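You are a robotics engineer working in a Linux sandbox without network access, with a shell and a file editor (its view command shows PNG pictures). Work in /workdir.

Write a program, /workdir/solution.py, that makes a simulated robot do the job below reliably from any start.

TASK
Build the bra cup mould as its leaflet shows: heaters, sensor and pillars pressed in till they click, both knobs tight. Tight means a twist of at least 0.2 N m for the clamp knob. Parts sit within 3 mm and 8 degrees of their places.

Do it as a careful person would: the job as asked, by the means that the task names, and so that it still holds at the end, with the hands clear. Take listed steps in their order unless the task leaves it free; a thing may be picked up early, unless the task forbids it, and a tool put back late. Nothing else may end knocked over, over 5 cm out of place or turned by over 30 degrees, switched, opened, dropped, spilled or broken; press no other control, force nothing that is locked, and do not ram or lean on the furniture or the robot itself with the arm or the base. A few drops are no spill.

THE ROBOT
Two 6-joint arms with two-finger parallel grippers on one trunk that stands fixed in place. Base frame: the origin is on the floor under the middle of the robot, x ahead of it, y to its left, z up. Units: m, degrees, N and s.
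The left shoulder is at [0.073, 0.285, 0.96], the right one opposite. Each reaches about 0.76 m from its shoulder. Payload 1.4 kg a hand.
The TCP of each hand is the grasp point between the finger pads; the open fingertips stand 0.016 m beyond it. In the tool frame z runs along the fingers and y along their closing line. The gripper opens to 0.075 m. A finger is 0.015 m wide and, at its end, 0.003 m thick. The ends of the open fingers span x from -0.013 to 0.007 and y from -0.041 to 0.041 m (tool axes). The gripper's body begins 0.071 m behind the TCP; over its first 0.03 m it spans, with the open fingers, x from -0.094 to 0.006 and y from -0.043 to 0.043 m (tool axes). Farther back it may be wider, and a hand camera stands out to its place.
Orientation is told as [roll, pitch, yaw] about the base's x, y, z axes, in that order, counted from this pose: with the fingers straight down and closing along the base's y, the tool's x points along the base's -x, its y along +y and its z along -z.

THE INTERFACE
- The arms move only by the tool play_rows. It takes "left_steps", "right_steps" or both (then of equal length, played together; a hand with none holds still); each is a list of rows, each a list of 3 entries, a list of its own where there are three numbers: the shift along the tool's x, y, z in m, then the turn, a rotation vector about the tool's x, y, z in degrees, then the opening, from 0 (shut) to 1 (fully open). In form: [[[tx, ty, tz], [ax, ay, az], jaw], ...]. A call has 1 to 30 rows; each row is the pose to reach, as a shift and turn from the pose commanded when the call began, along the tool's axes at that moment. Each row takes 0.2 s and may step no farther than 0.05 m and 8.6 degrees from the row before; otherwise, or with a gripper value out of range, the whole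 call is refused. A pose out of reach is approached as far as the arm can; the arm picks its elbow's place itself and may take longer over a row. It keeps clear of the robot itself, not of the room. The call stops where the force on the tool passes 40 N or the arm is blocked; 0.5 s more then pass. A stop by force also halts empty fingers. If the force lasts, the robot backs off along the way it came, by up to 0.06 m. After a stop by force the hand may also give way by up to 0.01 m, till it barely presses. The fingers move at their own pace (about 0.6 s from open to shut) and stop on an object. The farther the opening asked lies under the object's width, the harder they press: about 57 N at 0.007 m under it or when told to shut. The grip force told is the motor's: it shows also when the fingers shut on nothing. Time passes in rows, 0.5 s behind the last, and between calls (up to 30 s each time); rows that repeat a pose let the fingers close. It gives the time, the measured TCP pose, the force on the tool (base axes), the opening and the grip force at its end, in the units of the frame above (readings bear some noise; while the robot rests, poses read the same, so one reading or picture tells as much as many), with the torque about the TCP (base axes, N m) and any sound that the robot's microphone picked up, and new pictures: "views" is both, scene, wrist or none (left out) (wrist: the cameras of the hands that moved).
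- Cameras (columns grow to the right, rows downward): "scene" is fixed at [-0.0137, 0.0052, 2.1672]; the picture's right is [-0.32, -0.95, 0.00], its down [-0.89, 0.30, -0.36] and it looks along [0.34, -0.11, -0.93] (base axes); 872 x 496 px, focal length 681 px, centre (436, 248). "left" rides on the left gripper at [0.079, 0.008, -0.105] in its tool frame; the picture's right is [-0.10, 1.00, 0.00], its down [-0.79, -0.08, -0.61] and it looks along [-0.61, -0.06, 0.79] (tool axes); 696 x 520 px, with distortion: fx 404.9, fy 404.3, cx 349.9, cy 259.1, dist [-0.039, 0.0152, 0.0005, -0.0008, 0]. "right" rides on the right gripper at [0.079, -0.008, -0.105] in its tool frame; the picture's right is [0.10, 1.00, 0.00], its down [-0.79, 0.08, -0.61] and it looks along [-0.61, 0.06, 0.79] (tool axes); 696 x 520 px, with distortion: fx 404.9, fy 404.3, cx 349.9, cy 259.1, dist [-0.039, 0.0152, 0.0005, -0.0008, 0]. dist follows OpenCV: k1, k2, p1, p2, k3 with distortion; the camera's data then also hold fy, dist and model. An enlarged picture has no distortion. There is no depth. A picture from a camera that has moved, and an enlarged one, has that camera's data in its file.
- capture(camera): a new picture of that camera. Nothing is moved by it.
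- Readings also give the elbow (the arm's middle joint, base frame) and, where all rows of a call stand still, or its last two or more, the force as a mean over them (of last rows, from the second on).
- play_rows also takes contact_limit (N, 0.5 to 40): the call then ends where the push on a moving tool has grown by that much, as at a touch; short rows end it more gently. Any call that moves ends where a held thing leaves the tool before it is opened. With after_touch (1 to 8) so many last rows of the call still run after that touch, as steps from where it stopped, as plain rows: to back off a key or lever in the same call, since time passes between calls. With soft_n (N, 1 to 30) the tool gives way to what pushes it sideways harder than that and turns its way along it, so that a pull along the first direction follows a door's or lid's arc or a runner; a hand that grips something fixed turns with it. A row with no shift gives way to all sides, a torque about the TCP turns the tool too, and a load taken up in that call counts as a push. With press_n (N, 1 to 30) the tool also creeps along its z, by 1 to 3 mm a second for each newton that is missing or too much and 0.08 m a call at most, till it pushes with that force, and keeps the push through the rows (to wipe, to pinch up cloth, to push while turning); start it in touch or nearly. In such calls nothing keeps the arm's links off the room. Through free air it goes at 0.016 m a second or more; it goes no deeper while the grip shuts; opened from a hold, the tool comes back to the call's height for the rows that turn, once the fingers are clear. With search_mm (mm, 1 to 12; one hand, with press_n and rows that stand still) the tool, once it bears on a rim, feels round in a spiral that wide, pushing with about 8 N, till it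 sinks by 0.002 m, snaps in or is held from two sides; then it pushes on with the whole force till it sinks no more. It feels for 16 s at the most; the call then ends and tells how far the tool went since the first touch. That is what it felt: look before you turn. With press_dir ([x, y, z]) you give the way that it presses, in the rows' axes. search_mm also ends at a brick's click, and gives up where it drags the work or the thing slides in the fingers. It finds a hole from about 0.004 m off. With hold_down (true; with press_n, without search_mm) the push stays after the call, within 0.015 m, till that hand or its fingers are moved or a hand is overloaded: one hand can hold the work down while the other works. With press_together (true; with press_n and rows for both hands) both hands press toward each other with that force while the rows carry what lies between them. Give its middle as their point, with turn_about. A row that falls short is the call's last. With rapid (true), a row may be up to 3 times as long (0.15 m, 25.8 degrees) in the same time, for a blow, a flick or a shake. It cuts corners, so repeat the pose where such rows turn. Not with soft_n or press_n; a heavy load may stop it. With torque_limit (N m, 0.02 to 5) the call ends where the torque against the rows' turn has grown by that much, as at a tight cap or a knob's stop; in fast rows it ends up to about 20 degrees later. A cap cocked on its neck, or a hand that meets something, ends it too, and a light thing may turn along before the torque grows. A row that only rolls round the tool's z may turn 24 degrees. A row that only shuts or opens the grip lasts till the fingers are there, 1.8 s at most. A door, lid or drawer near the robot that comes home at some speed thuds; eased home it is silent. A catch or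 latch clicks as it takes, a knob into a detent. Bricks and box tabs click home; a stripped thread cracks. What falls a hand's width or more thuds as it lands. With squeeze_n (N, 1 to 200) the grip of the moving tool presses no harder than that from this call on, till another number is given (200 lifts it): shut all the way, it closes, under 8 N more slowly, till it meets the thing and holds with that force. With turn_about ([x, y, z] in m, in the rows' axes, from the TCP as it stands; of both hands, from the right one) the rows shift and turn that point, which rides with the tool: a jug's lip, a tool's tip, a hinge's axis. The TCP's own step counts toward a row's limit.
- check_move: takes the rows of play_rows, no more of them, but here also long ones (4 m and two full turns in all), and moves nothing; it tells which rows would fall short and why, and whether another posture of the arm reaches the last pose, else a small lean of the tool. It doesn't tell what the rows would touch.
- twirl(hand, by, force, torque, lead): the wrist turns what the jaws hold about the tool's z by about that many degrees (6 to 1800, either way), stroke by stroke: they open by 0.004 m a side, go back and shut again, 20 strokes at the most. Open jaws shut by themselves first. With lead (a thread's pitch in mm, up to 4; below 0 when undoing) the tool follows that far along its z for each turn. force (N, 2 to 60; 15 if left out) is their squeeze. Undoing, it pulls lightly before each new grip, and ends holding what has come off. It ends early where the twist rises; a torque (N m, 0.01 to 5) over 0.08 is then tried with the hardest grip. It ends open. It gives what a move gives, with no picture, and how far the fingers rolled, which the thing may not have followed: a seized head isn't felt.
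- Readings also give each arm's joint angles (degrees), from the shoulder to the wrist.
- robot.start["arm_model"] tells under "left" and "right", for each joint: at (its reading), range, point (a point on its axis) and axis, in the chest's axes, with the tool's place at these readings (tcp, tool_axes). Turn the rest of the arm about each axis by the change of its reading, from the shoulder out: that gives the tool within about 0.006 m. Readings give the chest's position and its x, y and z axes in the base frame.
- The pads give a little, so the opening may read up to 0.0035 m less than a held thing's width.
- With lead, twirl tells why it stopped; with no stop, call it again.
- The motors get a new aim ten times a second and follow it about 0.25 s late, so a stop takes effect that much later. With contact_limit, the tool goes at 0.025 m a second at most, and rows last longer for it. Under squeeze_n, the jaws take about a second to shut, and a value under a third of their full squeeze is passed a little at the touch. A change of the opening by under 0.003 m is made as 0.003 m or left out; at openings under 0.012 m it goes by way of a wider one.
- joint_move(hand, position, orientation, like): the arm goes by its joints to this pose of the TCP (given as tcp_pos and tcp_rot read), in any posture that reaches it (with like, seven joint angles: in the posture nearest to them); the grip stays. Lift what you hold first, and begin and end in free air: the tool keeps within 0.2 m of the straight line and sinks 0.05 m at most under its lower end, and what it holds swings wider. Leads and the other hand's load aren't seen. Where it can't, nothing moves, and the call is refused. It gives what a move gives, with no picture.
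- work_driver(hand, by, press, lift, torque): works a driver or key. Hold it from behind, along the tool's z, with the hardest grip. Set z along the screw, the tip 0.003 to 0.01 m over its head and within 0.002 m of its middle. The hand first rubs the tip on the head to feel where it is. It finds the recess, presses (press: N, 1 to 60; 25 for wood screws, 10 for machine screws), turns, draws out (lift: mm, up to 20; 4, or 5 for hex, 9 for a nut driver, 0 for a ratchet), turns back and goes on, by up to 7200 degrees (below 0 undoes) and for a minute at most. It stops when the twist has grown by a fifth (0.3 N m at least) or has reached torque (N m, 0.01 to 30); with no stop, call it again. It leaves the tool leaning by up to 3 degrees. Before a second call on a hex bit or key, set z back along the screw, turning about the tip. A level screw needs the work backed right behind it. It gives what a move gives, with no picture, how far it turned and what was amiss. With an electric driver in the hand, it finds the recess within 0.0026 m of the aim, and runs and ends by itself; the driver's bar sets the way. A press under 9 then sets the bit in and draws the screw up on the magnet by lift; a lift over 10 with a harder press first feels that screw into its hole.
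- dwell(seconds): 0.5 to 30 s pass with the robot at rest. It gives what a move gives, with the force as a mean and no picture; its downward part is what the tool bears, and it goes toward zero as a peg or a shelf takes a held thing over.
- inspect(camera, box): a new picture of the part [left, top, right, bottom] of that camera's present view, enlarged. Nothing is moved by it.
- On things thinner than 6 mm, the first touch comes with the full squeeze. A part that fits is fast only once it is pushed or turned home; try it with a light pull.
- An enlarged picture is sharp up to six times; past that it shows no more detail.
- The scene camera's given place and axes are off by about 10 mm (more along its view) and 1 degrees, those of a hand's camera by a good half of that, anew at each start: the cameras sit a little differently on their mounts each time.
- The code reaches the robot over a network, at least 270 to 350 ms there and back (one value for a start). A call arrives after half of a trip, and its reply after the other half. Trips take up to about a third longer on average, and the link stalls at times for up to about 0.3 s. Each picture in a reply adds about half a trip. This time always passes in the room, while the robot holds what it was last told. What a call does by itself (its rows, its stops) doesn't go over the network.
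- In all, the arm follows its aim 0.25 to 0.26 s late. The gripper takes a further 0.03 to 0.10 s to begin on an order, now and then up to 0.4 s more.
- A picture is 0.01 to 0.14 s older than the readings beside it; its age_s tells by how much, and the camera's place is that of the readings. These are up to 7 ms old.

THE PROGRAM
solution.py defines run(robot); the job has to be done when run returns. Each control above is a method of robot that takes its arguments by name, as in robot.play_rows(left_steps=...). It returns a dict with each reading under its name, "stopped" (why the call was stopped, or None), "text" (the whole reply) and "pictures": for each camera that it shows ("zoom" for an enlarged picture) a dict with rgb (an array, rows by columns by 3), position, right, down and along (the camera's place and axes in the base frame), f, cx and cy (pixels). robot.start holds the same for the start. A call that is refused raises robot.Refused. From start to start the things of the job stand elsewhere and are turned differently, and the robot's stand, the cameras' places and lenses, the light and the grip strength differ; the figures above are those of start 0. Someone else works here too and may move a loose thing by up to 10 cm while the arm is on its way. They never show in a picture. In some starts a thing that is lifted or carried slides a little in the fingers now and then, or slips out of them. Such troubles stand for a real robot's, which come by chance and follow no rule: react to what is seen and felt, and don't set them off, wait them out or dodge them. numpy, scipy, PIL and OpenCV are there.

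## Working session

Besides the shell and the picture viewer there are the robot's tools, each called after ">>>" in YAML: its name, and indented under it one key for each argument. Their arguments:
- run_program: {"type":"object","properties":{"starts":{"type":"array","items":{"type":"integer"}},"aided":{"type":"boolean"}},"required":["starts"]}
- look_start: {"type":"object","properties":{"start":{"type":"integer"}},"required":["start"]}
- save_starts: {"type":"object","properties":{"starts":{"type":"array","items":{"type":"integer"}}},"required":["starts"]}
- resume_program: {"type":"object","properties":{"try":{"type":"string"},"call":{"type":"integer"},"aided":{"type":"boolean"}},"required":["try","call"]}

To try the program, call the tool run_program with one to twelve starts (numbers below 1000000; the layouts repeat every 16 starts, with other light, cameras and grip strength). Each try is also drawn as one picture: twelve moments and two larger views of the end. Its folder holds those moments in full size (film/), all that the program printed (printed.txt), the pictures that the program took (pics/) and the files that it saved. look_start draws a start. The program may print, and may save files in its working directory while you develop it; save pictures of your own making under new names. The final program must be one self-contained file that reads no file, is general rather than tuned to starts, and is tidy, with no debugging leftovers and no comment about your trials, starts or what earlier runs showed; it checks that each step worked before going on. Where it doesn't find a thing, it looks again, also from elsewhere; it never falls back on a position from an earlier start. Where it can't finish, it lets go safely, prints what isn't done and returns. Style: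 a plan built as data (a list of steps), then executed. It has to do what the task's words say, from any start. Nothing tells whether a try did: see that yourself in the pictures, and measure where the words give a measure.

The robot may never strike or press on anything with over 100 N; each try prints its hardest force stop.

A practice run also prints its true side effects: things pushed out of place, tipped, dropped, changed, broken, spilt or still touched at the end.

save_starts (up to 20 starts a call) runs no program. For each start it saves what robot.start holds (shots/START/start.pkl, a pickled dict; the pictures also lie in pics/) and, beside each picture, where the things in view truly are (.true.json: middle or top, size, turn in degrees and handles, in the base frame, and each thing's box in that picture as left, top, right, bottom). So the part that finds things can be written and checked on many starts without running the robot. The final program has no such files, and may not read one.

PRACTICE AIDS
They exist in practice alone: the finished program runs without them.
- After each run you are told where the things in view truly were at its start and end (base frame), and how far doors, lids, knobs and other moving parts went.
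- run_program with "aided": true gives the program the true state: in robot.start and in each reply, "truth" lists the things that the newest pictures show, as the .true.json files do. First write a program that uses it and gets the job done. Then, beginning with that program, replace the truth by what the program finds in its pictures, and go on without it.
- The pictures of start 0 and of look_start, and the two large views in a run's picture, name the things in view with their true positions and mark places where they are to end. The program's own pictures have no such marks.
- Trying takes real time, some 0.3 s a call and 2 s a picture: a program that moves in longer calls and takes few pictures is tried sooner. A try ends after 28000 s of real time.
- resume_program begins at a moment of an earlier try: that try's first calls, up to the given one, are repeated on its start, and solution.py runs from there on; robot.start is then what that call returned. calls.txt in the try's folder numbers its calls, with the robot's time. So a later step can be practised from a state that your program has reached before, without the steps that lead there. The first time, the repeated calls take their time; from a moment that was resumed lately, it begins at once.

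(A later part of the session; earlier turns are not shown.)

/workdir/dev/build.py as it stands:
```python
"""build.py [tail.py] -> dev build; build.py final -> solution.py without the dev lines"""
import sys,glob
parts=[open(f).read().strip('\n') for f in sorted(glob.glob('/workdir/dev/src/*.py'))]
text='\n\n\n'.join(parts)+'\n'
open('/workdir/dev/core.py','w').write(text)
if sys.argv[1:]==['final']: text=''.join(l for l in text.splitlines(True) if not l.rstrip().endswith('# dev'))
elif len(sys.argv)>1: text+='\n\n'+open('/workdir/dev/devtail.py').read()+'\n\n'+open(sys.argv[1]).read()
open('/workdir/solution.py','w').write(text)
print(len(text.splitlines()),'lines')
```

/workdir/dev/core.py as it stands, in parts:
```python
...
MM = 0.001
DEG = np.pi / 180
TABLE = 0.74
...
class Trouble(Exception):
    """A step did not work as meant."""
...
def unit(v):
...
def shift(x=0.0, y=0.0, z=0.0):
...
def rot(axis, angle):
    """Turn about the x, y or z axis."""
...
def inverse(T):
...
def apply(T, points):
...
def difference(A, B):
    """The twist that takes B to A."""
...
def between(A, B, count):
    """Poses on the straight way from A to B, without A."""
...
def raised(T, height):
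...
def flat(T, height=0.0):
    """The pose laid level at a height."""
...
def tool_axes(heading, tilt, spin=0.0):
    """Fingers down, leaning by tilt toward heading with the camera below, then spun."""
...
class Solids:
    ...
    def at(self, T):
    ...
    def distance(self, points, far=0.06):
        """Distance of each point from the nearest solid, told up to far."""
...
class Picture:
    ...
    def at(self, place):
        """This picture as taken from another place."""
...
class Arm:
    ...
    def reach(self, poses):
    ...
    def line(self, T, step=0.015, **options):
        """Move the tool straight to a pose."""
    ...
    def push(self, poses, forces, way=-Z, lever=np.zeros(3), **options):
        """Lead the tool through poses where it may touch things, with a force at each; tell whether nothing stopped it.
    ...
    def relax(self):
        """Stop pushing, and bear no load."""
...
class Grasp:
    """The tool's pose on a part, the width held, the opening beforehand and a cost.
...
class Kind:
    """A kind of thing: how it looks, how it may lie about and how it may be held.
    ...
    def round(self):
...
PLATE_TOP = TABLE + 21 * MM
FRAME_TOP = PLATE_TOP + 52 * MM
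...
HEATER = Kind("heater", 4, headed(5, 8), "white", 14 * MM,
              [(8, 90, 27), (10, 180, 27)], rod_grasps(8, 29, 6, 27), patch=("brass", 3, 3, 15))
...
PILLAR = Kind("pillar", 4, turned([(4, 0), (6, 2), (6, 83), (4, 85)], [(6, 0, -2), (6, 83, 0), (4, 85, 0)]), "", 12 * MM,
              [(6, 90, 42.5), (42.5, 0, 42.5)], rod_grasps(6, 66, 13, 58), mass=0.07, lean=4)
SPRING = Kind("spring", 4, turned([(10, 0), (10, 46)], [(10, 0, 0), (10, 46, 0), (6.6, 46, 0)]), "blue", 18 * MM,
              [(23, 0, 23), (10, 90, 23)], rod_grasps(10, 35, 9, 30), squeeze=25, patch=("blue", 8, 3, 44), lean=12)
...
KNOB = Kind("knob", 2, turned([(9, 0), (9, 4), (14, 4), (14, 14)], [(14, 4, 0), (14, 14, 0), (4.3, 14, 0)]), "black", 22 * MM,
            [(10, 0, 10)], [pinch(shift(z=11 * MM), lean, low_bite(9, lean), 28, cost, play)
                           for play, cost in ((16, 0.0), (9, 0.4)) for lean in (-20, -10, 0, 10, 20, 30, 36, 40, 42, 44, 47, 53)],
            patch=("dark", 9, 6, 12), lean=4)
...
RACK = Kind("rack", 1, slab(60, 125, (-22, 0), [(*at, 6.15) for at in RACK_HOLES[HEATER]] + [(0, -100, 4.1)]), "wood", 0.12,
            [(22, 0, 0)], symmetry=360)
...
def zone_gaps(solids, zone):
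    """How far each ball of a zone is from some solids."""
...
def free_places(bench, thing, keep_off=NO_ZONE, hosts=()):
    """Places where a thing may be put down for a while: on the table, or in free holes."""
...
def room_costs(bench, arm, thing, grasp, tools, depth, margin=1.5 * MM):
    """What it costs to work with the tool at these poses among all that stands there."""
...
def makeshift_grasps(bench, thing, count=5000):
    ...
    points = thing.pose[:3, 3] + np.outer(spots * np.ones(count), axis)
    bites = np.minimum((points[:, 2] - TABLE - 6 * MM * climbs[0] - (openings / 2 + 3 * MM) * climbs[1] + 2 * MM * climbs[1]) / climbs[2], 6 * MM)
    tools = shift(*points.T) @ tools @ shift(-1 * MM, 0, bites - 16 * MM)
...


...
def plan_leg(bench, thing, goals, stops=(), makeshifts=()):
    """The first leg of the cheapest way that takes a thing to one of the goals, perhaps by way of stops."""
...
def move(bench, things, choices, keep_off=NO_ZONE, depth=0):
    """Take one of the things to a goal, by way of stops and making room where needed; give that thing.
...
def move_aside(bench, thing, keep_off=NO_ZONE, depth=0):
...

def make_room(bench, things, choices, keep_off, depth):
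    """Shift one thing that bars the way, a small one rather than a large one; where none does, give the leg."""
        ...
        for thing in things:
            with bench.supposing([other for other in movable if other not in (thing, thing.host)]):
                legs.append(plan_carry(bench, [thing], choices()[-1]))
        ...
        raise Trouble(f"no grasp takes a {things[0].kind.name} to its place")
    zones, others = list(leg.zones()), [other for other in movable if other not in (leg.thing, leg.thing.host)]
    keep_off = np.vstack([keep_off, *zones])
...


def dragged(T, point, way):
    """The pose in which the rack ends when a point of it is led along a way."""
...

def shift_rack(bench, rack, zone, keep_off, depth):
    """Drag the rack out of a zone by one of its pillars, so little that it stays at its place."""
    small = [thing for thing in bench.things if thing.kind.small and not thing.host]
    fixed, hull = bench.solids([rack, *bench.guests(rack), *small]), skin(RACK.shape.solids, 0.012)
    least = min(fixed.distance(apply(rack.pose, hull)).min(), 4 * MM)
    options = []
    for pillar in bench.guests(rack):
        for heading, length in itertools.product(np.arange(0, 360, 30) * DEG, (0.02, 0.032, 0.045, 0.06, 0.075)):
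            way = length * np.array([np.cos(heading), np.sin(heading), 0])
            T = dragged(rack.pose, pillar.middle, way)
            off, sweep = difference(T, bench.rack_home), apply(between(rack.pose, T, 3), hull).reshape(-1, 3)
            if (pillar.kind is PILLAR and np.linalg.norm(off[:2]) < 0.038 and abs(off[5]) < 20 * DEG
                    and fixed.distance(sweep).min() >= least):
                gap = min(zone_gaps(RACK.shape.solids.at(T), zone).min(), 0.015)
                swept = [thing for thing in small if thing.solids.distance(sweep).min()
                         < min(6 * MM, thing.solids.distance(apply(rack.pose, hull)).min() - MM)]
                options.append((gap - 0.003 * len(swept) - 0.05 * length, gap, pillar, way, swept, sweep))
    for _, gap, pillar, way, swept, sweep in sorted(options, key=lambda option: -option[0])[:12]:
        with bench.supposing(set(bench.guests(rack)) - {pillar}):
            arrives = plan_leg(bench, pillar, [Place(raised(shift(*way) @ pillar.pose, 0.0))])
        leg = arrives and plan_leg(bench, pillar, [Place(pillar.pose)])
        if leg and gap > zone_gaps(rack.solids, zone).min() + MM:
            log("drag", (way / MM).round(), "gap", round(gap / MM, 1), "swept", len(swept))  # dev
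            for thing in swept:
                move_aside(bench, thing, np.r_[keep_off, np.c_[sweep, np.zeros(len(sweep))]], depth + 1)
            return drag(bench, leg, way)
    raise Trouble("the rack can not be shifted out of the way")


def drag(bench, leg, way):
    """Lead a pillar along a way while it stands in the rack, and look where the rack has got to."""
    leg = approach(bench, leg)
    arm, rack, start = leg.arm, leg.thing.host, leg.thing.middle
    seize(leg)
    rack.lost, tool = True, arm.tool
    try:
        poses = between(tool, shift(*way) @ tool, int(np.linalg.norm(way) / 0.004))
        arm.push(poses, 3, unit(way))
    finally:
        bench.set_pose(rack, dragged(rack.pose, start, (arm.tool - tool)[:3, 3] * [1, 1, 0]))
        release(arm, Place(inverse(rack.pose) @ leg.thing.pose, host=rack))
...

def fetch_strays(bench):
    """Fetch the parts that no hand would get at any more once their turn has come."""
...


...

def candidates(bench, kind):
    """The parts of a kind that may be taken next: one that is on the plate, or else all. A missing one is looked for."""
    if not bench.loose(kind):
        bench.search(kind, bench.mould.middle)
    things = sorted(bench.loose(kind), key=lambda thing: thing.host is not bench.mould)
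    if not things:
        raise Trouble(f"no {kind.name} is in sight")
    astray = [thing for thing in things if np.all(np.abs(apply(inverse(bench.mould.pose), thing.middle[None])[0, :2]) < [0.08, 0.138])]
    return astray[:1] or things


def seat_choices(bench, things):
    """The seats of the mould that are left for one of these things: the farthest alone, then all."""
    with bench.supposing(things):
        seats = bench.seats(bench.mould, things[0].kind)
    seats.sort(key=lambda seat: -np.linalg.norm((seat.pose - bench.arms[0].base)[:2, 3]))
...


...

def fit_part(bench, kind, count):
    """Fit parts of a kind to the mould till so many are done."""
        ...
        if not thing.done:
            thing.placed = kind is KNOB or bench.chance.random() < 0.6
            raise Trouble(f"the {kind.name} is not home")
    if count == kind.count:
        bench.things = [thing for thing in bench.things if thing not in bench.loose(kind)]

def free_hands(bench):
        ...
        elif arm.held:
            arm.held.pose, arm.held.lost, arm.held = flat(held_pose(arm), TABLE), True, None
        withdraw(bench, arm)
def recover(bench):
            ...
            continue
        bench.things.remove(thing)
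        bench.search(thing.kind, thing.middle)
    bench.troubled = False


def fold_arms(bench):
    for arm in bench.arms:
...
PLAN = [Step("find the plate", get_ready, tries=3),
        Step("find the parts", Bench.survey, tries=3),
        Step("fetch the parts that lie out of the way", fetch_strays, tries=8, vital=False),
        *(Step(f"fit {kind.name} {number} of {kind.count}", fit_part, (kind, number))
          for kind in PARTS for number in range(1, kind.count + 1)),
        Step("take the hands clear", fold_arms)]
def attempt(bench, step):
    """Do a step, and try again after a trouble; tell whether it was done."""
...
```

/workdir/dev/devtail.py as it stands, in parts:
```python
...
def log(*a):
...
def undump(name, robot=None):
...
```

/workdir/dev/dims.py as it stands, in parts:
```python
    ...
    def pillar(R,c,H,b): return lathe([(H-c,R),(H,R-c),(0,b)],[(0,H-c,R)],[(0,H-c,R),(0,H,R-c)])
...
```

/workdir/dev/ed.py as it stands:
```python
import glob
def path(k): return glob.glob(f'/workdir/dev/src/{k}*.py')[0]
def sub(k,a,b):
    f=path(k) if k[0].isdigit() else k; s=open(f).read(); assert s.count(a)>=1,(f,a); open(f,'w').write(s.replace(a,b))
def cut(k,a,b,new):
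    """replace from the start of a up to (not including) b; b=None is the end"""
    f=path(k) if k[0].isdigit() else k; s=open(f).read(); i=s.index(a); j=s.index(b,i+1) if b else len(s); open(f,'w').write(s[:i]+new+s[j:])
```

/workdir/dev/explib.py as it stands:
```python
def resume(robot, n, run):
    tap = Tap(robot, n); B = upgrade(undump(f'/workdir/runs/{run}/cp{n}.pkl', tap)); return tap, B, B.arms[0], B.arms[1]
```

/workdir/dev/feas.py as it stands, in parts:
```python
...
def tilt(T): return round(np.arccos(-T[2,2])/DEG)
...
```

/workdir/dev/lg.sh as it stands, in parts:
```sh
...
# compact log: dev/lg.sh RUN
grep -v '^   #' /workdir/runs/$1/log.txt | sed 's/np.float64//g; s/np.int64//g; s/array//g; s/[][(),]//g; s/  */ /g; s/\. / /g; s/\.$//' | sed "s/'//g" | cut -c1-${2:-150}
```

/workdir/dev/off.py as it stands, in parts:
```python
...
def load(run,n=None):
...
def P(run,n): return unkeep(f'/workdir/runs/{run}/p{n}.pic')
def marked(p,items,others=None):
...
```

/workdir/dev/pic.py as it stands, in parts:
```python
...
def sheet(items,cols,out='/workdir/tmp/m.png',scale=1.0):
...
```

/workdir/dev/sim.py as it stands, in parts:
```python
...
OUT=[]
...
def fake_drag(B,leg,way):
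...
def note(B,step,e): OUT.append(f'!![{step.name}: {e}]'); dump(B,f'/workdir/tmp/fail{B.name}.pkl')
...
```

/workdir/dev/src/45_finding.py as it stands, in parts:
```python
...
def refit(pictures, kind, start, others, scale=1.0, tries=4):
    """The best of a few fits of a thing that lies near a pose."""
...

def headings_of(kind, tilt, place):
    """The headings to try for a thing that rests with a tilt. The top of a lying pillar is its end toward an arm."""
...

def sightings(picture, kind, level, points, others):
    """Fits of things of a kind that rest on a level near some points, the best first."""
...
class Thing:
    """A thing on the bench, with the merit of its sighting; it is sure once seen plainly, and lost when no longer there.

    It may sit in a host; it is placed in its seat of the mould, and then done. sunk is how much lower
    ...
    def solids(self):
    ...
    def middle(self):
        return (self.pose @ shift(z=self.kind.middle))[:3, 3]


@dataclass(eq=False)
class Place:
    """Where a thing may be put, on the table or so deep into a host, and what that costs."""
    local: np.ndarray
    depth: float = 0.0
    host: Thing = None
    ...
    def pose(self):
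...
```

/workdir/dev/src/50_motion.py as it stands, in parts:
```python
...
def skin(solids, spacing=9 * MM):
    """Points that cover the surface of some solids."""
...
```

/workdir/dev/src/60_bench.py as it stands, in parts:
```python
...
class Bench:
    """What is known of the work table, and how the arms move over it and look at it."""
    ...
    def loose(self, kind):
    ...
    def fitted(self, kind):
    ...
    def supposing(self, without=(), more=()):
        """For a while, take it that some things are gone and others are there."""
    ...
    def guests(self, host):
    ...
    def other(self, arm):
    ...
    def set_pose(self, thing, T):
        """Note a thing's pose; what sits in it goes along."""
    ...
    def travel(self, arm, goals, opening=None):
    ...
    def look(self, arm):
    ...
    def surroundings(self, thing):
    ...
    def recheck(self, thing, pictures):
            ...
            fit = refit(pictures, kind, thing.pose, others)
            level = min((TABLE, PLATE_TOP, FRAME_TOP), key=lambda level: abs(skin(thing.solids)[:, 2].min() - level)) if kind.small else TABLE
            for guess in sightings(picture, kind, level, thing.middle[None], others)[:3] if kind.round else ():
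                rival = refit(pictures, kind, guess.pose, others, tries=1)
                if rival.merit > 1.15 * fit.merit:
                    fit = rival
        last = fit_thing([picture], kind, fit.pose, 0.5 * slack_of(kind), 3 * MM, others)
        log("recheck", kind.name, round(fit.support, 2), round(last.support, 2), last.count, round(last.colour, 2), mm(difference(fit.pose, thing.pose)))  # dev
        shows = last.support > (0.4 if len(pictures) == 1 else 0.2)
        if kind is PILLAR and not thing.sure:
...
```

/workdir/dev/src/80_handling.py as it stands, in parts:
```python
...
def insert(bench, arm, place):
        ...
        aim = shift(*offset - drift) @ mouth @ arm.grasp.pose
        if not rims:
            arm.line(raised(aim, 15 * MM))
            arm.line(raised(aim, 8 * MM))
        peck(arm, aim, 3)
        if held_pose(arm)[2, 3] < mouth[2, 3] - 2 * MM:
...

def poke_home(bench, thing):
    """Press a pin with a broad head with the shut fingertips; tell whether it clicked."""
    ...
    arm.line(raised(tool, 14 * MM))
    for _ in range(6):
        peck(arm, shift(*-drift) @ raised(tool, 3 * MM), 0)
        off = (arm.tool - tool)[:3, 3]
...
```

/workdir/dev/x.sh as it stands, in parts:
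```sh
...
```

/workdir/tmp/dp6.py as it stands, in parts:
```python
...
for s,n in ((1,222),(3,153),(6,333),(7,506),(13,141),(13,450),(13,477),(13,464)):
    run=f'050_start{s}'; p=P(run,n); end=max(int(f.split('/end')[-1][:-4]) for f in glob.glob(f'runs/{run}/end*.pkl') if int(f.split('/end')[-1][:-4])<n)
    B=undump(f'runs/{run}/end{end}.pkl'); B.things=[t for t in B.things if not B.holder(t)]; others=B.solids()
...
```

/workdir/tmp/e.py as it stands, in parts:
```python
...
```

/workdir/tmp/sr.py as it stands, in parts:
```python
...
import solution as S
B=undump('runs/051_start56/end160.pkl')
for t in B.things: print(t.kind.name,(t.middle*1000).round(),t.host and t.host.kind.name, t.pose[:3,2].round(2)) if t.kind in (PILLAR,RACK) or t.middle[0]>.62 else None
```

```bash
cd /workdir; cat > tmp/e4.py <<'EOF'
import sys; sys.path.insert(0,'/workdir/dev')
from ed import *
cut('80','def poke_home(','''    for _ in range(6):
        peck(arm, shift(*-drift)''','''def plan_touch(bench, thing, spot, way=np.zeros(3)):
    """The arm and the tool's pose with which shut fingertips touch a spot on top of a thing, with room for a way; or None."""
    options = []
    for arm, lean in itertools.product(bench.arms, range(-30, 51, 10)):
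        tips = Grasp(tool_axes(0, lean * DEG) @ shift(-1.5 * MM - 5 * MM * np.sign(lean), 0, -16 * MM), 0.0, 0.0)
        tools = spot @ HEATER.spins @ tips.pose
        costs = np.maximum(*(room_costs(bench, arm, thing, tips, poses, 5 * MM) for poses in (tools, shift(*way) @ tools)))
        options.append((costs.min() + bench.chance.uniform(0, 0.3), arm, tools[costs.argmin()]))
    cost, arm, tool = min(options, key=lambda option: option[0])
    return (arm, tool) if np.isfinite(cost) else None


def hover(bench, thing, arm, tool):
    """Take the shut fingertips over where they are to touch a thing, and look; give the tool's pose for that touch."""
    tool = inverse(thing.pose) @ tool
    bench.travel(arm, [arm.reach(raised(thing.pose @ tool, 27 * MM))], 0.0)
    bench.place_host(thing.host or thing, bench.look(arm))
    arm.line(raised(thing.pose @ tool, 14 * MM))
    return thing.pose @ tool


def poke_home(bench, thing):
    """Press a pin with a broad head with the shut fingertips; tell whether it clicked."""
    touch = plan_touch(bench, thing, thing.pose @ shift(z=thing.kind.length))
    if not touch:
        raise Trouble(f"no hand gets at the {thing.kind.name} to press it")
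    arm, tool, drift = touch[0], hover(bench, thing, *touch), np.zeros(3)
    arm.heard = ""
''')
cut('82','def shift_rack(','def fetch_strays(','''def shift_rack(bench, rack, zone, keep_off, depth):
    """Drag the rack out of a zone by one of its pillars, or else by a hole, so little that it stays at its place."""
    small = [thing for thing in bench.things if thing.kind.small and not thing.host]
    fixed, hull = bench.solids([rack, *bench.guests(rack), *small]), skin(RACK.shape.solids, 0.012)
    least = min(fixed.distance(apply(rack.pose, hull)).min(), 4 * MM)
    pillars = [guest for guest in bench.guests(rack) if guest.kind is PILLAR]
    options = []
    for handle in pillars or bench.seats(rack, HEATER) + bench.seats(rack, PILLAR):
        for heading, length in itertools.product(np.arange(0, 360, 30) * DEG, (0.02, 0.032, 0.045, 0.06, 0.075)):
            way = length * np.array([np.cos(heading), np.sin(heading), 0])
            T = dragged(rack.pose, handle.pose[:3, 3], way)
            off, sweep = difference(T, bench.rack_home), apply(between(rack.pose, T, 3), hull).reshape(-1, 3)
            if np.linalg.norm(off[:2]) < 0.038 and abs(off[5]) < 20 * DEG and fixed.distance(sweep).min() >= least:
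                gap = min(zone_gaps(RACK.shape.solids.at(T), zone).min(), 0.015)
                swept = [thing for thing in small if thing.solids.distance(sweep).min()
                         < min(6 * MM, thing.solids.distance(apply(rack.pose, hull)).min() - MM)]
                options.append((gap - 0.003 * len(swept) - 0.05 * length, gap, handle, way, swept, sweep))
    for _, gap, handle, way, swept, sweep in sorted(options, key=lambda option: -option[0])[:12]:
        hold = plan_pull(bench, handle, way) if pillars else plan_touch(bench, rack, raised(handle.pose, handle.depth), way)
        if hold and gap > zone_gaps(rack.solids, zone).min() + MM:
            log("drag", (way / MM).round(), "gap", round(gap / MM, 1), "swept", len(swept))  # dev
            for thing in swept:
                move_aside(bench, thing, np.r_[keep_off, np.c_[sweep, np.zeros(len(sweep))]], depth + 1)
            (drag_by_pillar if pillars else drag_by_hole)(bench, rack, hold, way)
            return bench.locate(rack)
    raise Trouble("the rack can not be shifted out of the way")


def plan_pull(bench, pillar, way):
    """A leg that takes hold of a pillar in the rack, if a hand has room to lead it along a way."""
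    with bench.supposing(set(bench.guests(pillar.host)) - {pillar}):
        arrives = plan_leg(bench, pillar, [Place(shift(*way) @ pillar.pose)])
    return arrives and plan_leg(bench, pillar, [Place(pillar.pose)])


def drag(bench, arm, rack, way, force):
    """Lead a hand that has hold of the rack along a way with a force, and reckon where the rack has got to."""
    rack.lost, tool = True, arm.tool
    arm.push(between(tool, shift(*way) @ tool, int(np.linalg.norm(way) / 0.004)), np.linalg.norm(force), unit(force))
    log("dragged", ((arm.tool - tool)[:3, 3] / MM).round())  # dev
    bench.set_pose(rack, dragged(rack.pose, tool[:3, 3], (arm.tool - tool)[:3, 3] * [1, 1, 0]))


def drag_by_pillar(bench, rack, leg, way):
    leg = approach(bench, leg)
    seize(leg)
    try:
        drag(bench, leg.arm, rack, way, 3 * unit(way))
    finally:
        release(leg.arm, Place(inverse(rack.pose) @ leg.thing.pose, host=rack))


def drag_by_hole(bench, rack, touch, way):
    arm = touch[0]
    peck(arm, hover(bench, rack, *touch), 4)
    drag(bench, arm, rack, way, 4 * unit(way) - 5 * Z)
    arm.relax()
    arm.line(raised(arm.tool, 27 * MM))


''')
sub('82','''def make_room(bench''','''def goes_with(other, thing):
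    """Whether another thing can't be taken away from a thing, since that sits in it or lies on it."""
    return other in (thing, thing.host) or other.kind is RACK and other.solids.distance(thing.middle - 0.012 * Z) < 0


def make_room(bench''')
sub('82',"[other for other in movable if other not in (thing, thing.host)]","[other for other in movable if not goes_with(other, thing)]")
sub('82',"[other for other in movable if other not in (leg.thing, leg.thing.host)]","[other for other in movable if not goes_with(other, leg.thing)]")
# pillars end for end
sub('40','''SPRING = Kind("spring"''','''END_FOR_END = shift(z=PILLAR.length) @ rot("x", np.pi)  # a pillar looks the same this way round, but clicks by its foot only
SPRING = Kind("spring"''')
sub('60','''                if rival.merit > 1.15 * fit.merit:
                    fit = rival
''','''                if rival.merit > 1.15 * fit.merit:
                    fit = rival
            if kind is PILLAR:
                fit.pose = likelier_way_round(fit.pose, thing.pose)
''')
cut('45','def headings_of(','def sightings(','''def likelier_way_round(T, before):
    """A lying pillar's pose, or that end for end: whichever leaves the foot, above all, nearer to where it was before."""
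    def way(T):
        return np.linalg.norm(((T - before) @ [[0, 0], [0, 0], [0, PILLAR.length], [1, 1]])[:2], axis=0) @ [2, 1]

    return min(T, T @ END_FOR_END, key=way) if abs(T[2, 2]) < 0.5 else T


def headings_of(kind, tilt):
    """The headings to try for a thing that rests with a tilt."""
    return np.arange(0, 180, 6) * DEG if kind is PILLAR and tilt else np.arange(0, 360, 4 if not kind.round else 15 if tilt % 180 else 360) * DEG


''')
sub('45',"headings_of(kind, tilt, place)","headings_of(kind, tilt)")
sub('90','''        bench.things.remove(thing)
        bench.search(thing.kind, thing.middle)
''','''        bench.things.remove(thing)
        known = list(bench.things)
        bench.search(thing.kind, thing.middle)
        for found in set(bench.loose(PILLAR)) - set(known):
            found.pose = likelier_way_round(found.pose, thing.pose)
''')
sub('90',"flat(held_pose(arm), TABLE), True, None","raised(held_pose(arm), TABLE - held_pose(arm)[2, 3]), True, None")
sub('90','''            thing.placed = kind is KNOB or bench.chance.random() < 0.6
''','''            thing.placed = kind is KNOB or bench.chance.random() < 0.6
            if kind is PILLAR and (thing.merit or not thing.placed):
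                turn_round(bench, thing)
''')
sub('90','''def fit_part(bench''','''def turn_round(bench, pillar):
    """Take out a pillar that may be upside down, and lay it on the table with its other end counted as its foot."""
    pillar.placed = False
    move(bench, [pillar], lambda: [[place for place in free_places(bench, pillar) if not place.host]])
    pillar.pose = pillar.pose @ END_FOR_END


def fit_part(bench''')
cut('90','def candidates(','def seat_choices(','''def candidates(bench, kind):
    """The parts of a kind that may be taken next: one that is on the plate, the pillars outside the rack, or else all.

    A missing one is looked for.
    """
    if not bench.loose(kind):
        bench.search(kind, bench.mould.middle)
    things = sorted(bench.loose(kind), key=lambda thing: thing.host is not bench.mould)
    if not things:
        raise Trouble(f"no {kind.name} is in sight")
    astray = [thing for thing in things if np.all(np.abs(apply(inverse(bench.mould.pose), thing.middle[None])[0, :2]) < [0.08, 0.138])]
    return astray[:1] or [thing for thing in things if kind is PILLAR and not thing.host] or things


''')
EOF
python3 tmp/e4.py; grep -n "class Fit" -B2 -A14 dev/src/*.py | head -40; grep -B22 -A3 "TROUBLE 496" runs/051_start41/log.txt | cut -c1-200
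```

```text
dev/src/20_picture.py-199-
dev/src/20_picture.py-200-@dataclass
dev/src/20_picture.py:201:class Fit:
dev/src/20_picture.py-202-    """A fitted pose, the share of the visible outline that lies on edges, and its size.
dev/src/20_picture.py-203-
dev/src/20_picture.py-204-    colour is the share of a part's painted patch that shows its colour, where enough of that is in view.
dev/src/20_picture.py-205-    """
dev/src/20_picture.py-206-    pose: np.ndarray
dev/src/20_picture.py-207-    support: float
dev/src/20_picture.py-208-    count: int
dev/src/20_picture.py-209-    colour: float = np.nan
dev/src/20_picture.py-210-
dev/src/20_picture.py-211-    @property
dev/src/20_picture.py-212-    def good(self):
dev/src/20_picture.py-213-        return self.support > 0.55 and self.count > 20
dev/src/20_picture.py-214-
dev/src/20_picture.py-215-    @property
CHECKPOINT 483
STEP fit pillar 3 of 4 483 cpu 199 wall 2408 MB 254 282
plan pillar 5.3 2 0r5:1.7 1r5:1.1
plan pillar 6.0 2 0r6:1.8 1r6:1.7
   #484 t1245.3 play_rows r n23 p[0.626, -0.4244, 0.9126] F[0.4, -0.2, -0.8] w0.075 g0.0 
   #485 t1248.2 play_rows r n10 p[0.6311, -0.4477, 0.863] F[-1.4, -0.3, 0.3] w0.075 g0.0 
   #486 capture {'camera': 'right'}
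host rack 0.68 364 [-0.1 -1.5 -0.5 -0.1  0.   1. ]
recheck pillar 0.76 0.76 100 nan [ 0.6 -0.1 -0.6 -0.2  0.   0. ]
   #487 t1253.3 play_rows r n16 p[0.639, -0.4666, 0.856] F[5.2, -1.3, 0.2] w0.0283 g0.1 
   #488 capture {'camera': 'right'}
host rack 0.67 319 [-0.3  1.9 -0.4  0.   0.2  0.1]
recheck pillar 0.66 0.67 100 nan [ 0.9 -0.3  0.3 -0.   0.   0. ]
   #489 t1255.5 play_rows r n3 p[0.6555, -0.4708, 0.8276] F[-3.8, 0.4, 0.6] w0.0283 g0.1 
   #490 t1256.5 play_rows r n1 p[0.6603, -0.4628, 0.832] F[-4.2, 0.8, 0.0] w0.0283 g0.1 
   #491 t1257.6 play_rows r n1 p[0.6578, -0.4695, 0.8323] F[-1.7, 0.9, -0.7] w0.0283 g0.0 
   #492 t1259.5 play_rows r n5 p[0.6735, -0.4775, 0.8144] F[0.7, 0.3, 0.2] w0.0283 g0.0 
   #493 t1260.6 play_rows r n1 p[0.6751, -0.4745, 0.8163] F[2.4, -0.7, 0.6] w0.0283 g0.1 
seize pillar right miss [-2.4 -2.8 -1.2  0.3  0.   0.1] tilt 39
   #494 t1261.8 play_rows r n1 p[0.6758, -0.4743, 0.8154] F[1.0, 0.1, 0.5] w0.0108 g52.8 
   #495 t1262.9 play_rows r n1 p[0.6756, -0.4756, 0.8151] F[-2.8, 0.5, -1.1] w0.0108 g52.9 
   #496 t1265.7 play_rows r n9 p[0.6402, -0.4671, 0.8585] F[5.0, -1.4, 0.7] w0.0279 g0.0 
TROUBLE 496 fit pillar 3 of 4 : the pillar does not come free @ fit_part>move>carry>lifting>lift
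   #497 t1266.8 play_rows r n1 p[0.639, -0.4664, 0.8556] F[-1.3, 0.5, -0.6] w0.0279 g0.0 
   #498 t1267.8 play_rows r n1 p[0.639, -0.4664, 0.8556] F[0.1, -0.4, -1.1] w0.0279 g0.0 
plan pillar 6.2 2 0r6:1.7 1r6:1.7
```

```bash
cd /workdir; python3 - <<'EOF'
import sys; sys.path.insert(0,'/workdir/dev')
from ed import *
sub('90',"if kind is PILLAR and (thing.merit or not thing.placed):","if kind is PILLAR and thing.merit:")
sub('45','''    """A thing on the bench, with the merit of its sighting; it is sure once seen plainly, and lost when no longer there.
''','''    """A thing on the bench, with the merit of its sighting, if it was sought; it is sure once seen plainly, and lost when gone.
''')
EOF
awk '/STEP fit spring 4/,/STEP fit frame/' runs/051_start33/log.txt | grep -v "^   #" | cut -c1-150 | head -48; grep "^survey" runs/051_start33/log.txt | sed 's/array//g; s/np.float64//g' | grep -o "('spring[^]]*\]"; echo; grep -B16 -A6 "TROUBLE 695" runs/051_start46/log.txt | cut -c1-210
```

```text
STEP fit spring 4 of 4 604 cpu 222 wall 3046 MB 248 284
plan spring 4.6 4 0r5:0.9 1r5:1.1
recheck spring 0.89 0.9 36 0.98 [ -6.6  -5.1  10.4  67.4  89.4 106.5]
TROUBLE 606 fit spring 4 of 4 : no grasp takes the spring to its place @ fit_part>move>carry>approach
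TROUBLE 608 fit spring 4 of 4 : no grasp takes a spring to its place @ fit_part>move>make_room
SEARCH spring 610
host plate 0.7 585 [-0.5  0.1  1.4  0.2 -0.3  0.3]
recheck spring 0.75 0.76 106 0.98 [-2.8  0.6  0.6 -0.3  0.3  0.5]
sift spring 1.14 True [638. -46. 763.]
SEARCHED spring 4 missing 0
plan spring 5.4 10 0r5:1.2 1r5:1.1
recheck spring 0.88 0.88 35 0.98 [ -4.2  -5.   10.5 -61.4  66.  -13.1]
TROUBLE 616 fit spring 4 of 4 : no grasp takes the spring to its place @ fit_part>move>carry>approach
TROUBLE 618 fit spring 4 of 4 : no grasp takes a spring to its place @ fit_part>move>make_room
SEARCH spring 620
host plate 0.74 586 [ 0.6  0.   0.3  0.2 -0.4  0.1]
recheck spring 0.74 0.73 115 1.0 [-0.6  0.4 -0.6  0.1 -0.3 -0. ]
sift spring 1.47 True [641. -47. 763.]
SEARCHED spring 4 missing 0
plan spring 5.5 6 0r5:1.3 1r5:1.1
recheck spring 0.79 0.8 111 1.0 [-0.  -0.4 -0.6  0.  -0.2 -0. ]
recheck spring 0.93 0.83 53 0.89 [ 2.2  2.2 -0.1  0.2  0.1 -1.9]
seize spring right miss [-2.  -1.3 -1.7  0.2 -0.1  0.1] tilt 40
host plate 0.65 620 [-0.9  1.9 -0.   0.6  0.2  0.2]
watch plate 0.59 847 [-1.8 -2.1 -0.5 -0.1  0.1 -0.1]
held spring 0.77 89 [-0.2  0.4  0.5 -0.   0.1  0. ] aside 1 endon 0
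peck 0 [  0.4  -3.4 -11.4] drift [0. 0. 0.]
peck 0 [  1.8  -4.2 -25.6] drift [0. 0. 0.]
lowered 3.1
put spring height 3.1 heard 
host plate 0.54 624 [ 0.6 -1.   0.9  0.1 -0.4  0.3]
sits spring 1.0
CHECKPOINT 647
STEP fit frame 1 of 1 647 cpu 278 wall 3294 MB 224 284
('spring', (1.46), ([350.,  60., 763.]
('spring', (2.07), ([ 432., -196.,  763.]
('spring', (1.48), ([413., -47., 763.]
('spring', (1.38), ([641., -46., 763.]

   #685 capture {'camera': 'left'}
recheck frame 0.6 0.89 453 nan [-0.3 -0.   0.3  0.3 -0.   0.1]
   #686 t1666.5 play_rows l n2 p[0.6284, 0.2743, 0.817] F[-0.7, -0.2, 0.9] w0.0314 g0.0 
   #687 t1668.4 play_rows l n5 p[0.6453, 0.2743, 0.7985] F[-4.8, 0.2, 0.6] w0.0314 g0.1 
seize frame left miss [-0.1  0.2  0.2 -0.1 -0.2 -0. ] tilt 40
   #688 t1669.6 play_rows l n1 p[0.6454, 0.2741, 0.7985] F[-1.7, 0.9, -0.1] w0.0159 g58.9 
   #689 t1671.4 play_rows l n5 p[0.641, 0.2747, 0.8118] F[1.3, 0.5, -5.9] w0.0159 g59.2 
   #690 t1677.3 play_rows l n24 p[0.5806, -0.057, 0.8987] F[-0.4, -0.1, -4.8] w0.0159 g58.6 
   #691 capture {'camera': 'left'}
host plate 0.0 0 [0. 0. 0. 0. 0. 0.]
   #692 inspect {'camera': 'right', 'box': [244.76071124782447, 78.52276299272658, 462.74855396278565, 241.3872431820654]}
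watch plate 0.47 721 [-0.3  0.5 -1.7  0.2 -0.   0.2]
held frame 0.7 710 [-0.8  1.   3.1  0.3 -0.4  0.4] aside 1 endon 0
   #693 t1681.3 play_rows l n1 p[0.5802, -0.0563, 0.8932] F[-0.8, 0.9, -4.2] w0.0159 g59.0 
   #694 t1683.1 play_rows l n1 p[0.581, -0.0566, 0.8803] F[0.0, 1.3, -1.9] w0.0159 g58.9 stopped in row 1 (left hand): the arm was blocked; the commanded pose is now the measured one
   #695 t1684.9 play_rows l n5 p[0.5792, -0.0573, 0.9008] F[-4.4, 4.1, -5.0] w0.0159 g59.2 
TROUBLE 695 fit frame 1 of 1 : the left arm was stopped: stopped in row 1 (left hand): the arm was blocked; the commanded pose is now the measured one @ fit_part>move>carry>put>insert>line>follow>send
   #696 capture {'camera': 'left'}
held frame 0.79 338 [-0.5  1.5  3.7  0.2 -0.5  0.5] aside 0 endon 0
   #697 t1687.3 joint_move l n0 p[0.5754, -0.0542, 0.8824] F[0.2, -0.1, -2.7] w0.0159 g58.8 
   #698 t1693.9 play_rows l n27 p[0.6406, 0.2724, 0.8213] F[-0.2, 0.0, -2.7] w0.0159 g58.9 
   #699 capture {'camera': 'left'}
held frame 0.86 339 [-0.6  1.6  3.8  0.3 -0.9  0.5] aside 0 endon 0
```

```bash
cd /workdir; python3 - <<'EOF'
import sys; sys.path.insert(0,'/workdir/dev')
from ed import *
sub('80','''        if not rims:
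            arm.line(raised(aim, 15 * MM))
            arm.line(raised(aim, 8 * MM))
''','''        for height in () if rims else (15, 8):
            with contextlib.suppress(Trouble):
                arm.line(raised(aim, height * MM))
''')
EOF
dev/x.sh 22; sed -n '/^class Fit/,/^def /p' dev/src/20_picture.py | tail -8; cat > tmp/sp.py <<'EOF'
import sys; sys.path[:0]=['/workdir/dev','/workdir/tmp']
from off import *
B=load('051_start33',604); th=B.loose(SPRING)[0]; others=B.surroundings(th); ims=[]
for n in (606,616):
    p=P('051_start33',n)
    fit=refit([p],SPRING,th.pose,others); print(n,'own',fit.support,fit.count,fit.merit)
    ims.append((str(n),marked(p,[(SPRING.shape,fit.pose)],others)))
    for g in sightings(p,SPRING,TABLE,th.middle[None],others)[:3]:
        r=refit([p],SPRING,g.pose,others,tries=1); print('  rival',r.support,r.count,r.merit,r.pose[:3,2].round(2))
        if len(ims)%2: ims.append((str(n),marked(p,[(SPRING.shape,r.pose)],others)))
u=p.project(th.middle).astype(int)
sheet([(n,cv2.resize(im[max(u[1]-110,0):u[1]+110,max(u[0]-110,0):u[0]+110],None,fx=1.7,fy=1.7)) for n,im in ims],4)
EOF
python3 tmp/sp.py
```

```text
2978 lines
built
        return self.support > 0.55 and self.count > 20

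    @property
    def merit(self):
        return self.support ** 2 * self.count ** 0.25


def freedom(shifts, turns, axes=np.eye(3)):
606 own 0.6241318899524609 112 1.2672352718108104
  rival 0.66708938105941 113 1.4509006184079152 [-0. -0.  1.]
  rival 0.8859456421783998 36 1.92260371746584 [0.83 0.56 0.  ]
  rival 0.4993820574310974 106 0.8001885540369105 [-0.84 -0.55  0.  ]
616 own 0.5756789997960505 111 1.0757008676260276
  rival 0.5536666779366968 111 0.9950101657562371 [-0.   -0.01  1.  ]
  rival 0.8844036791571404 35 1.9024712053549844 [0.83 0.56 0.  ]
  rival 0.4580161931918019 104 0.6699154600604339 [-0.84 -0.54  0.  ]
```

View /workdir/tmp/m.png

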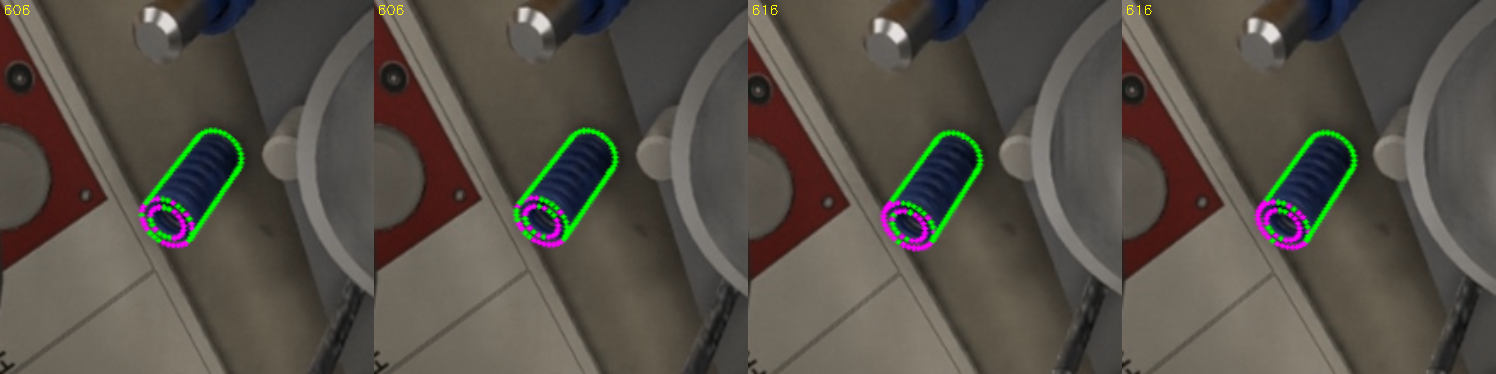

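```bash
cd /workdir; python3 - <<'EOF'
import sys; sys.path.insert(0,'/workdir/dev')
from ed import *
sub('60',"                if rival.merit > 1.15 * fit.merit:\n","                if rival.merit > 1.15 * fit.merit and (rival.count > fit.count / 2 or not fit.good):\n")
EOF
dev/x.sh 22; cat dev/sim.py | head -70; (timeout 560 python3 dev/sim.py q 0 3 8 9 2>&1 | tail -12)
```

```text
2978 lines
built
"""offline planning run: things are teleported, but routes and views are planned"""
import sys; sys.path[:0]=['/workdir/dev']
from world import *
import solution as S
OUT=[]
def goto(B,arm,qs,opening):
    for q in qs[:6]:
        if route(arm,arm.joints,q,B.obstacles(arm),laden_balls(arm,opening),B.chance) is not None:
            for _ in range(3): arm.motors=arm.motors+q-arm.joints; arm.command=arm.motors.copy()
            return
    raise Trouble('no free way')
def steer(B,arm,goals,opening): goto(B,arm,goals,opening); arm.opening=arm.width=opening
def to(arm,T): q=arm.reach(T); arm.motors=q.copy(); arm.command=q.copy()
ROUTES=True
def fake_carry(B,leg):
    t,arm=leg.thing,leg.arm; tool=t.pose@leg.spin@leg.grasp.pose
    if ROUTES:
        B.view(arm,t,0.17+t.kind.size,like=arm.reach(tool@BACK)); B.travel(arm,[arm.reach(tool@BACK)],leg.grasp.opening)
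        to(arm,raised(tool,sunk_depth(t)+HOVER)); arm.held,arm.grasp,arm.width=t,leg.grasp,leg.grasp.width; arm.opening=0.0
        try: B.travel(arm,[lookout(B,arm,leg.place)])
        finally: arm.held=None
        to(arm,leg.place.tool(leg.grasp)@BACK); arm.width=arm.opening=leg.grasp.opening
    t.pose,t.host=leg.place.pose,leg.place.host
    if leg.last and t.host is B.mould: t.done=True
    w={None:'t',PLATE:'P' if t.done else 'p',RACK:'r',DIE_RACK:'d'}[t.host and t.host.kind]
    OUT.append(f"{t.kind.name[:2]}{arm.side[0] if leg.grasp.firm else arm.side[0].upper()}>{w}"+(f'({leg.cost:.0f})' if leg.cost>5.5 and leg.last or leg.cost>11 else ''))
    if t.kind is KNOB and t.done: OUT.append(f'[{len(plan_strokes(B,t)[2])}]')
    return leg.last
def fake_drag(B,leg,way):
    r=leg.thing.host; B.set_pose(r,dragged(r.pose,leg.thing.middle,way)); OUT.append(f'DRAG{(way[:2]/MM).round()}')
S.carry=fake_carry; S.drag=fake_drag; Bench.steer=steer; Bench.look=lambda *a:None; S.recover=lambda B:setattr(B,'troubled',False)
def note(B,step,e): OUT.append(f'!![{step.name}: {e}]'); dump(B,f'/workdir/tmp/fail{B.name}.pkl')
S.note_trouble=note; S.print=lambda *a:None
def random_layout(seed):
    g=np.random.default_rng(seed); L=LAY[seed%16]; things=[(k,T) for k,T in L['things'] if not k.small]; B=bench_of(seed,dict(L,things=things))
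    for k in (HEATER,SENSOR,SPRING,KNOB):
        for _ in range(k.count):
            for _ in range(999):
                o=LAY[g.integers(16)]; c=[T for kk,T in o['things'] if kk.small]; p=(L['plate']@inverse(o['plate'])@c[g.integers(len(c))])[:3,3]+g.normal(size=3)*.03
                t=Thing(k,shift(*p[:2],TABLE)@rot('z',g.uniform(0,7))@rest_pose(*k.rests[0]))
                if B.on_table(p[None],.02)[0] and min(np.linalg.norm(t.middle[:2]-a.base[:2,3]) for a in B.arms)<.705 and (B.solids()+box((0,.3),(-.21,.21),(0,.1)).at(L['leaflet'])).distance(skin(t.solids)).min()>.008: break
            B.things.append(t); things.append((k,t.pose))
    return dict(L,things=things)
def play(s):
    OUT.clear(); B=bench_of(s,random_layout(s) if s>=16 else None); B.name=s; t0=time.time(); ok=True
    for step in PLAN[2:]:
        if not S.attempt(B,replace(step,tries=2)): ok=False; break
    o=' '.join(OUT)
    import re
    print(s,rss(),"MB","ok" if ok else "FAIL",len([x for x in OUT if '>' in x]),'legs',f'{time.time()-t0:.0f}s',re.sub(r'\b(pi|di|sp)[rl]>P ','',o+' '),flush=True)
if __name__=='__main__':
    if 'v' in sys.argv: S.log=print
    if 'q' in sys.argv: ROUTES=False
    for s in sys.argv[1:]:
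        if s.isdigit(): play(int(s))
0 221 MB FAIL 3 legs 45s !![fetch the parts that lie out of the way: 'NoneType' object has no attribute 'eye'] !![fetch the parts that lie out of the way: 'NoneType' object has no attribute 'eye'] her>P(8) her>t her>P(6) !![fit heater 3 of 4: 'NoneType' object has no attribute 'eye'] !![fit heater 3 of 4: 'NoneType' object has no attribute 'eye'] 
3 302 MB FAIL 8 legs 46s knr>t her>t !![fetch the parts that lie out of the way: 'NoneType' object has no attribute 'eye'] !![fetch the parts that lie out of the way: 'NoneType' object has no attribute 'eye'] her>t her>P(6) her>t her>P(6) heR>t(13) her>P(7) !![fit heater 4 of 4: 'NoneType' object has no attribute 'eye'] !![fit heater 4 of 4: 'NoneType' object has no attribute 'eye'] 
8 302 MB ok 25 legs 28s knl>t her>t hel>P her>P(6) heR>t(12) hel>P pir>t(9) pir>t(8) heR>t(13) her>P(8) sel>P pir>p frl>P knl>P [20] knl>P [20] 
9 302 MB FAIL 6 legs 40s !![fetch the parts that lie out of the way: 'NoneType' object has no attribute 'eye'] !![fetch the parts that lie out of the way: 'NoneType' object has no attribute 'eye'] her>p(13) her>P(6) her>t her>P(7) her>t(12) her>P !![fit heater 4 of 4: 'NoneType' object has no attribute 'eye'] !![fit heater 4 of 4: 'NoneType' object has no attribute 'eye'] 
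```

```bash
cd /workdir; python3 - <<'EOF'
import sys; sys.path.insert(0,'/workdir/dev')
from ed import *
cut('dev/sim.py','def fake_drag','def note(','''def fake_drag(B,r,leg,way):
    B.set_pose(r,dragged(r.pose,leg.thing.middle,way)); OUT.append(f'DRAG{(way[:2]/MM).round()}')
def fake_rub(B,r,touch,way):
    B.set_pose(r,dragged(r.pose,(touch[1]@shift(z=.016))[:3,3],way)); OUT.append(f'RUB{(way[:2]/MM).round()}')
S.carry=fake_carry; S.drag_by_pillar=fake_drag; S.drag_by_hole=fake_rub; Bench.locate=lambda *a:None; Bench.steer=steer; Bench.look=lambda *a:None; S.recover=lambda B:setattr(B,'troubled',False)
''')
EOF
(timeout 560 python3 dev/sim.py 0 3 9 2>&1 | tail -12) & (cat > tmp/rub.py <<'EOF'
import sys; sys.path[:0]=['/workdir/dev']
import sim; from sim import *
from off import undump
import glob
for run,pat in (('051_start39',None),('051_start56','end160.pkl')):
    f=sorted(glob.glob(f'runs/{run}/end*.pkl'),key=lambda f:int(f.split('end')[-1][:-4]))[-1] if not pat else f'runs/{run}/{pat}'
    B=undump(f); B.name=run; OUT.clear(); B.troubled=False
    for t in B.things: t.lost=False
    for step in PLAN[2:]:
        if step.action is fit_part and B.fitted(step.arguments[0])>=step.arguments[1]: continue
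        if step.action is fetch_strays and not pat: continue
        if not S.attempt(B,replace(step,tries=2)): break
    print(run,f,' '.join(OUT))
EOF
timeout 560 python3 tmp/rub.py 2>&1 | tail); wait
```

```text
051_start39 runs/051_start39/end630.pkl spr>t RUB[-32.   0.] pir>t(12) pir>P dil>P dir>P spl>P spl>P spr>P spr>P frl>P knr>P [20] knr>P [20]
051_start56 runs/051_start56/end160.pkl !![fetch the parts that lie out of the way: no grasp takes a pillar to its place] !![fetch the parts that lie out of the way: no grasp takes a pillar to its place] her>t hel>P her>t hel>P her>t hel>P heR>t her>P sel>P !![fit pillar 1 of 4: no grasp takes a pillar to its place] !![fit pillar 1 of 4: no grasp takes a pillar to its place]
0 221 MB ok 25 legs 59s DRAG[-28.  16.] pir>t(9) heR>t(8) heR>t(7) seR>t(7) her>P her>p her>P her>P(7) heR>t her>P(6) ser>t ser>P frr>P knr>P [20] knr>P [20] 
3 322 MB ok 25 legs 58s knr>t her>t DRAG[-45.   0.] heR>t(7) her>t her>P(6) her>t her>P(6) hel>P(7) heR>t(13) her>P(6) ser>t ser>P frl>P knr>P [20] knr>P [20] 
9 322 MB ok 27 legs 45s DRAG[-39. -23.] pir>t(9) heR>t her>p(13) her>P(6) her>t her>P(6) her>t her>P heR>t her>P ser>t ser>P(6) pir>P(6) spr>P(7) spR>t frl>t frr>P knr>P [12] knr>P [20] 
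```

```bash
cd /workdir; python3 - <<'EOF'
import sys; sys.path.insert(0,'/workdir/dev')
from ed import *
sub('70','''    bites = np.minimum((points[:, 2] - TABLE - 6 * MM * climbs[0]''','''    floor = TABLE if thing.level == TABLE else thing.level + 3 * MM
    bites = np.minimum((points[:, 2] - floor - 6 * MM * climbs[0]''')
sub('45','''        return (self.pose @ shift(z=self.kind.middle))[:3, 3]
''','''        return (self.pose @ shift(z=self.kind.middle))[:3, 3]

    @property
    def level(self):
        """The height of what it lies on."""
        foot = skin(self.solids)[:, 2].min()
        return min((TABLE, PLATE_TOP, FRAME_TOP), key=lambda level: abs(foot - level)) if self.kind.small else TABLE
''')
sub('60','''            level = min((TABLE, PLATE_TOP, FRAME_TOP), key=lambda level: abs(skin(thing.solids)[:, 2].min() - level)) if kind.small else TABLE
            for guess in sightings(picture, kind, level, thing''','''            for guess in sightings(picture, kind, thing.level, thing''')
EOF
dev/x.sh 22; sed -i "s/(('051_start39',None),/(/; s/'end160.pkl'))/'end160.pkl'),)/" tmp/rub.py; timeout 560 python3 tmp/rub.py 2>&1 | tail
```

```text
2984 lines
built
051_start56 runs/051_start56/end160.pkl her>t hel>P her>t hel>P her>t hel>P heR>t her>P sel>P piR>t(16) pir>P pir>P pir>P pir>P dil>P dil>P spl>P spl>P spr>P spr>P frl>P knl>P [19] knl>P [20]
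```

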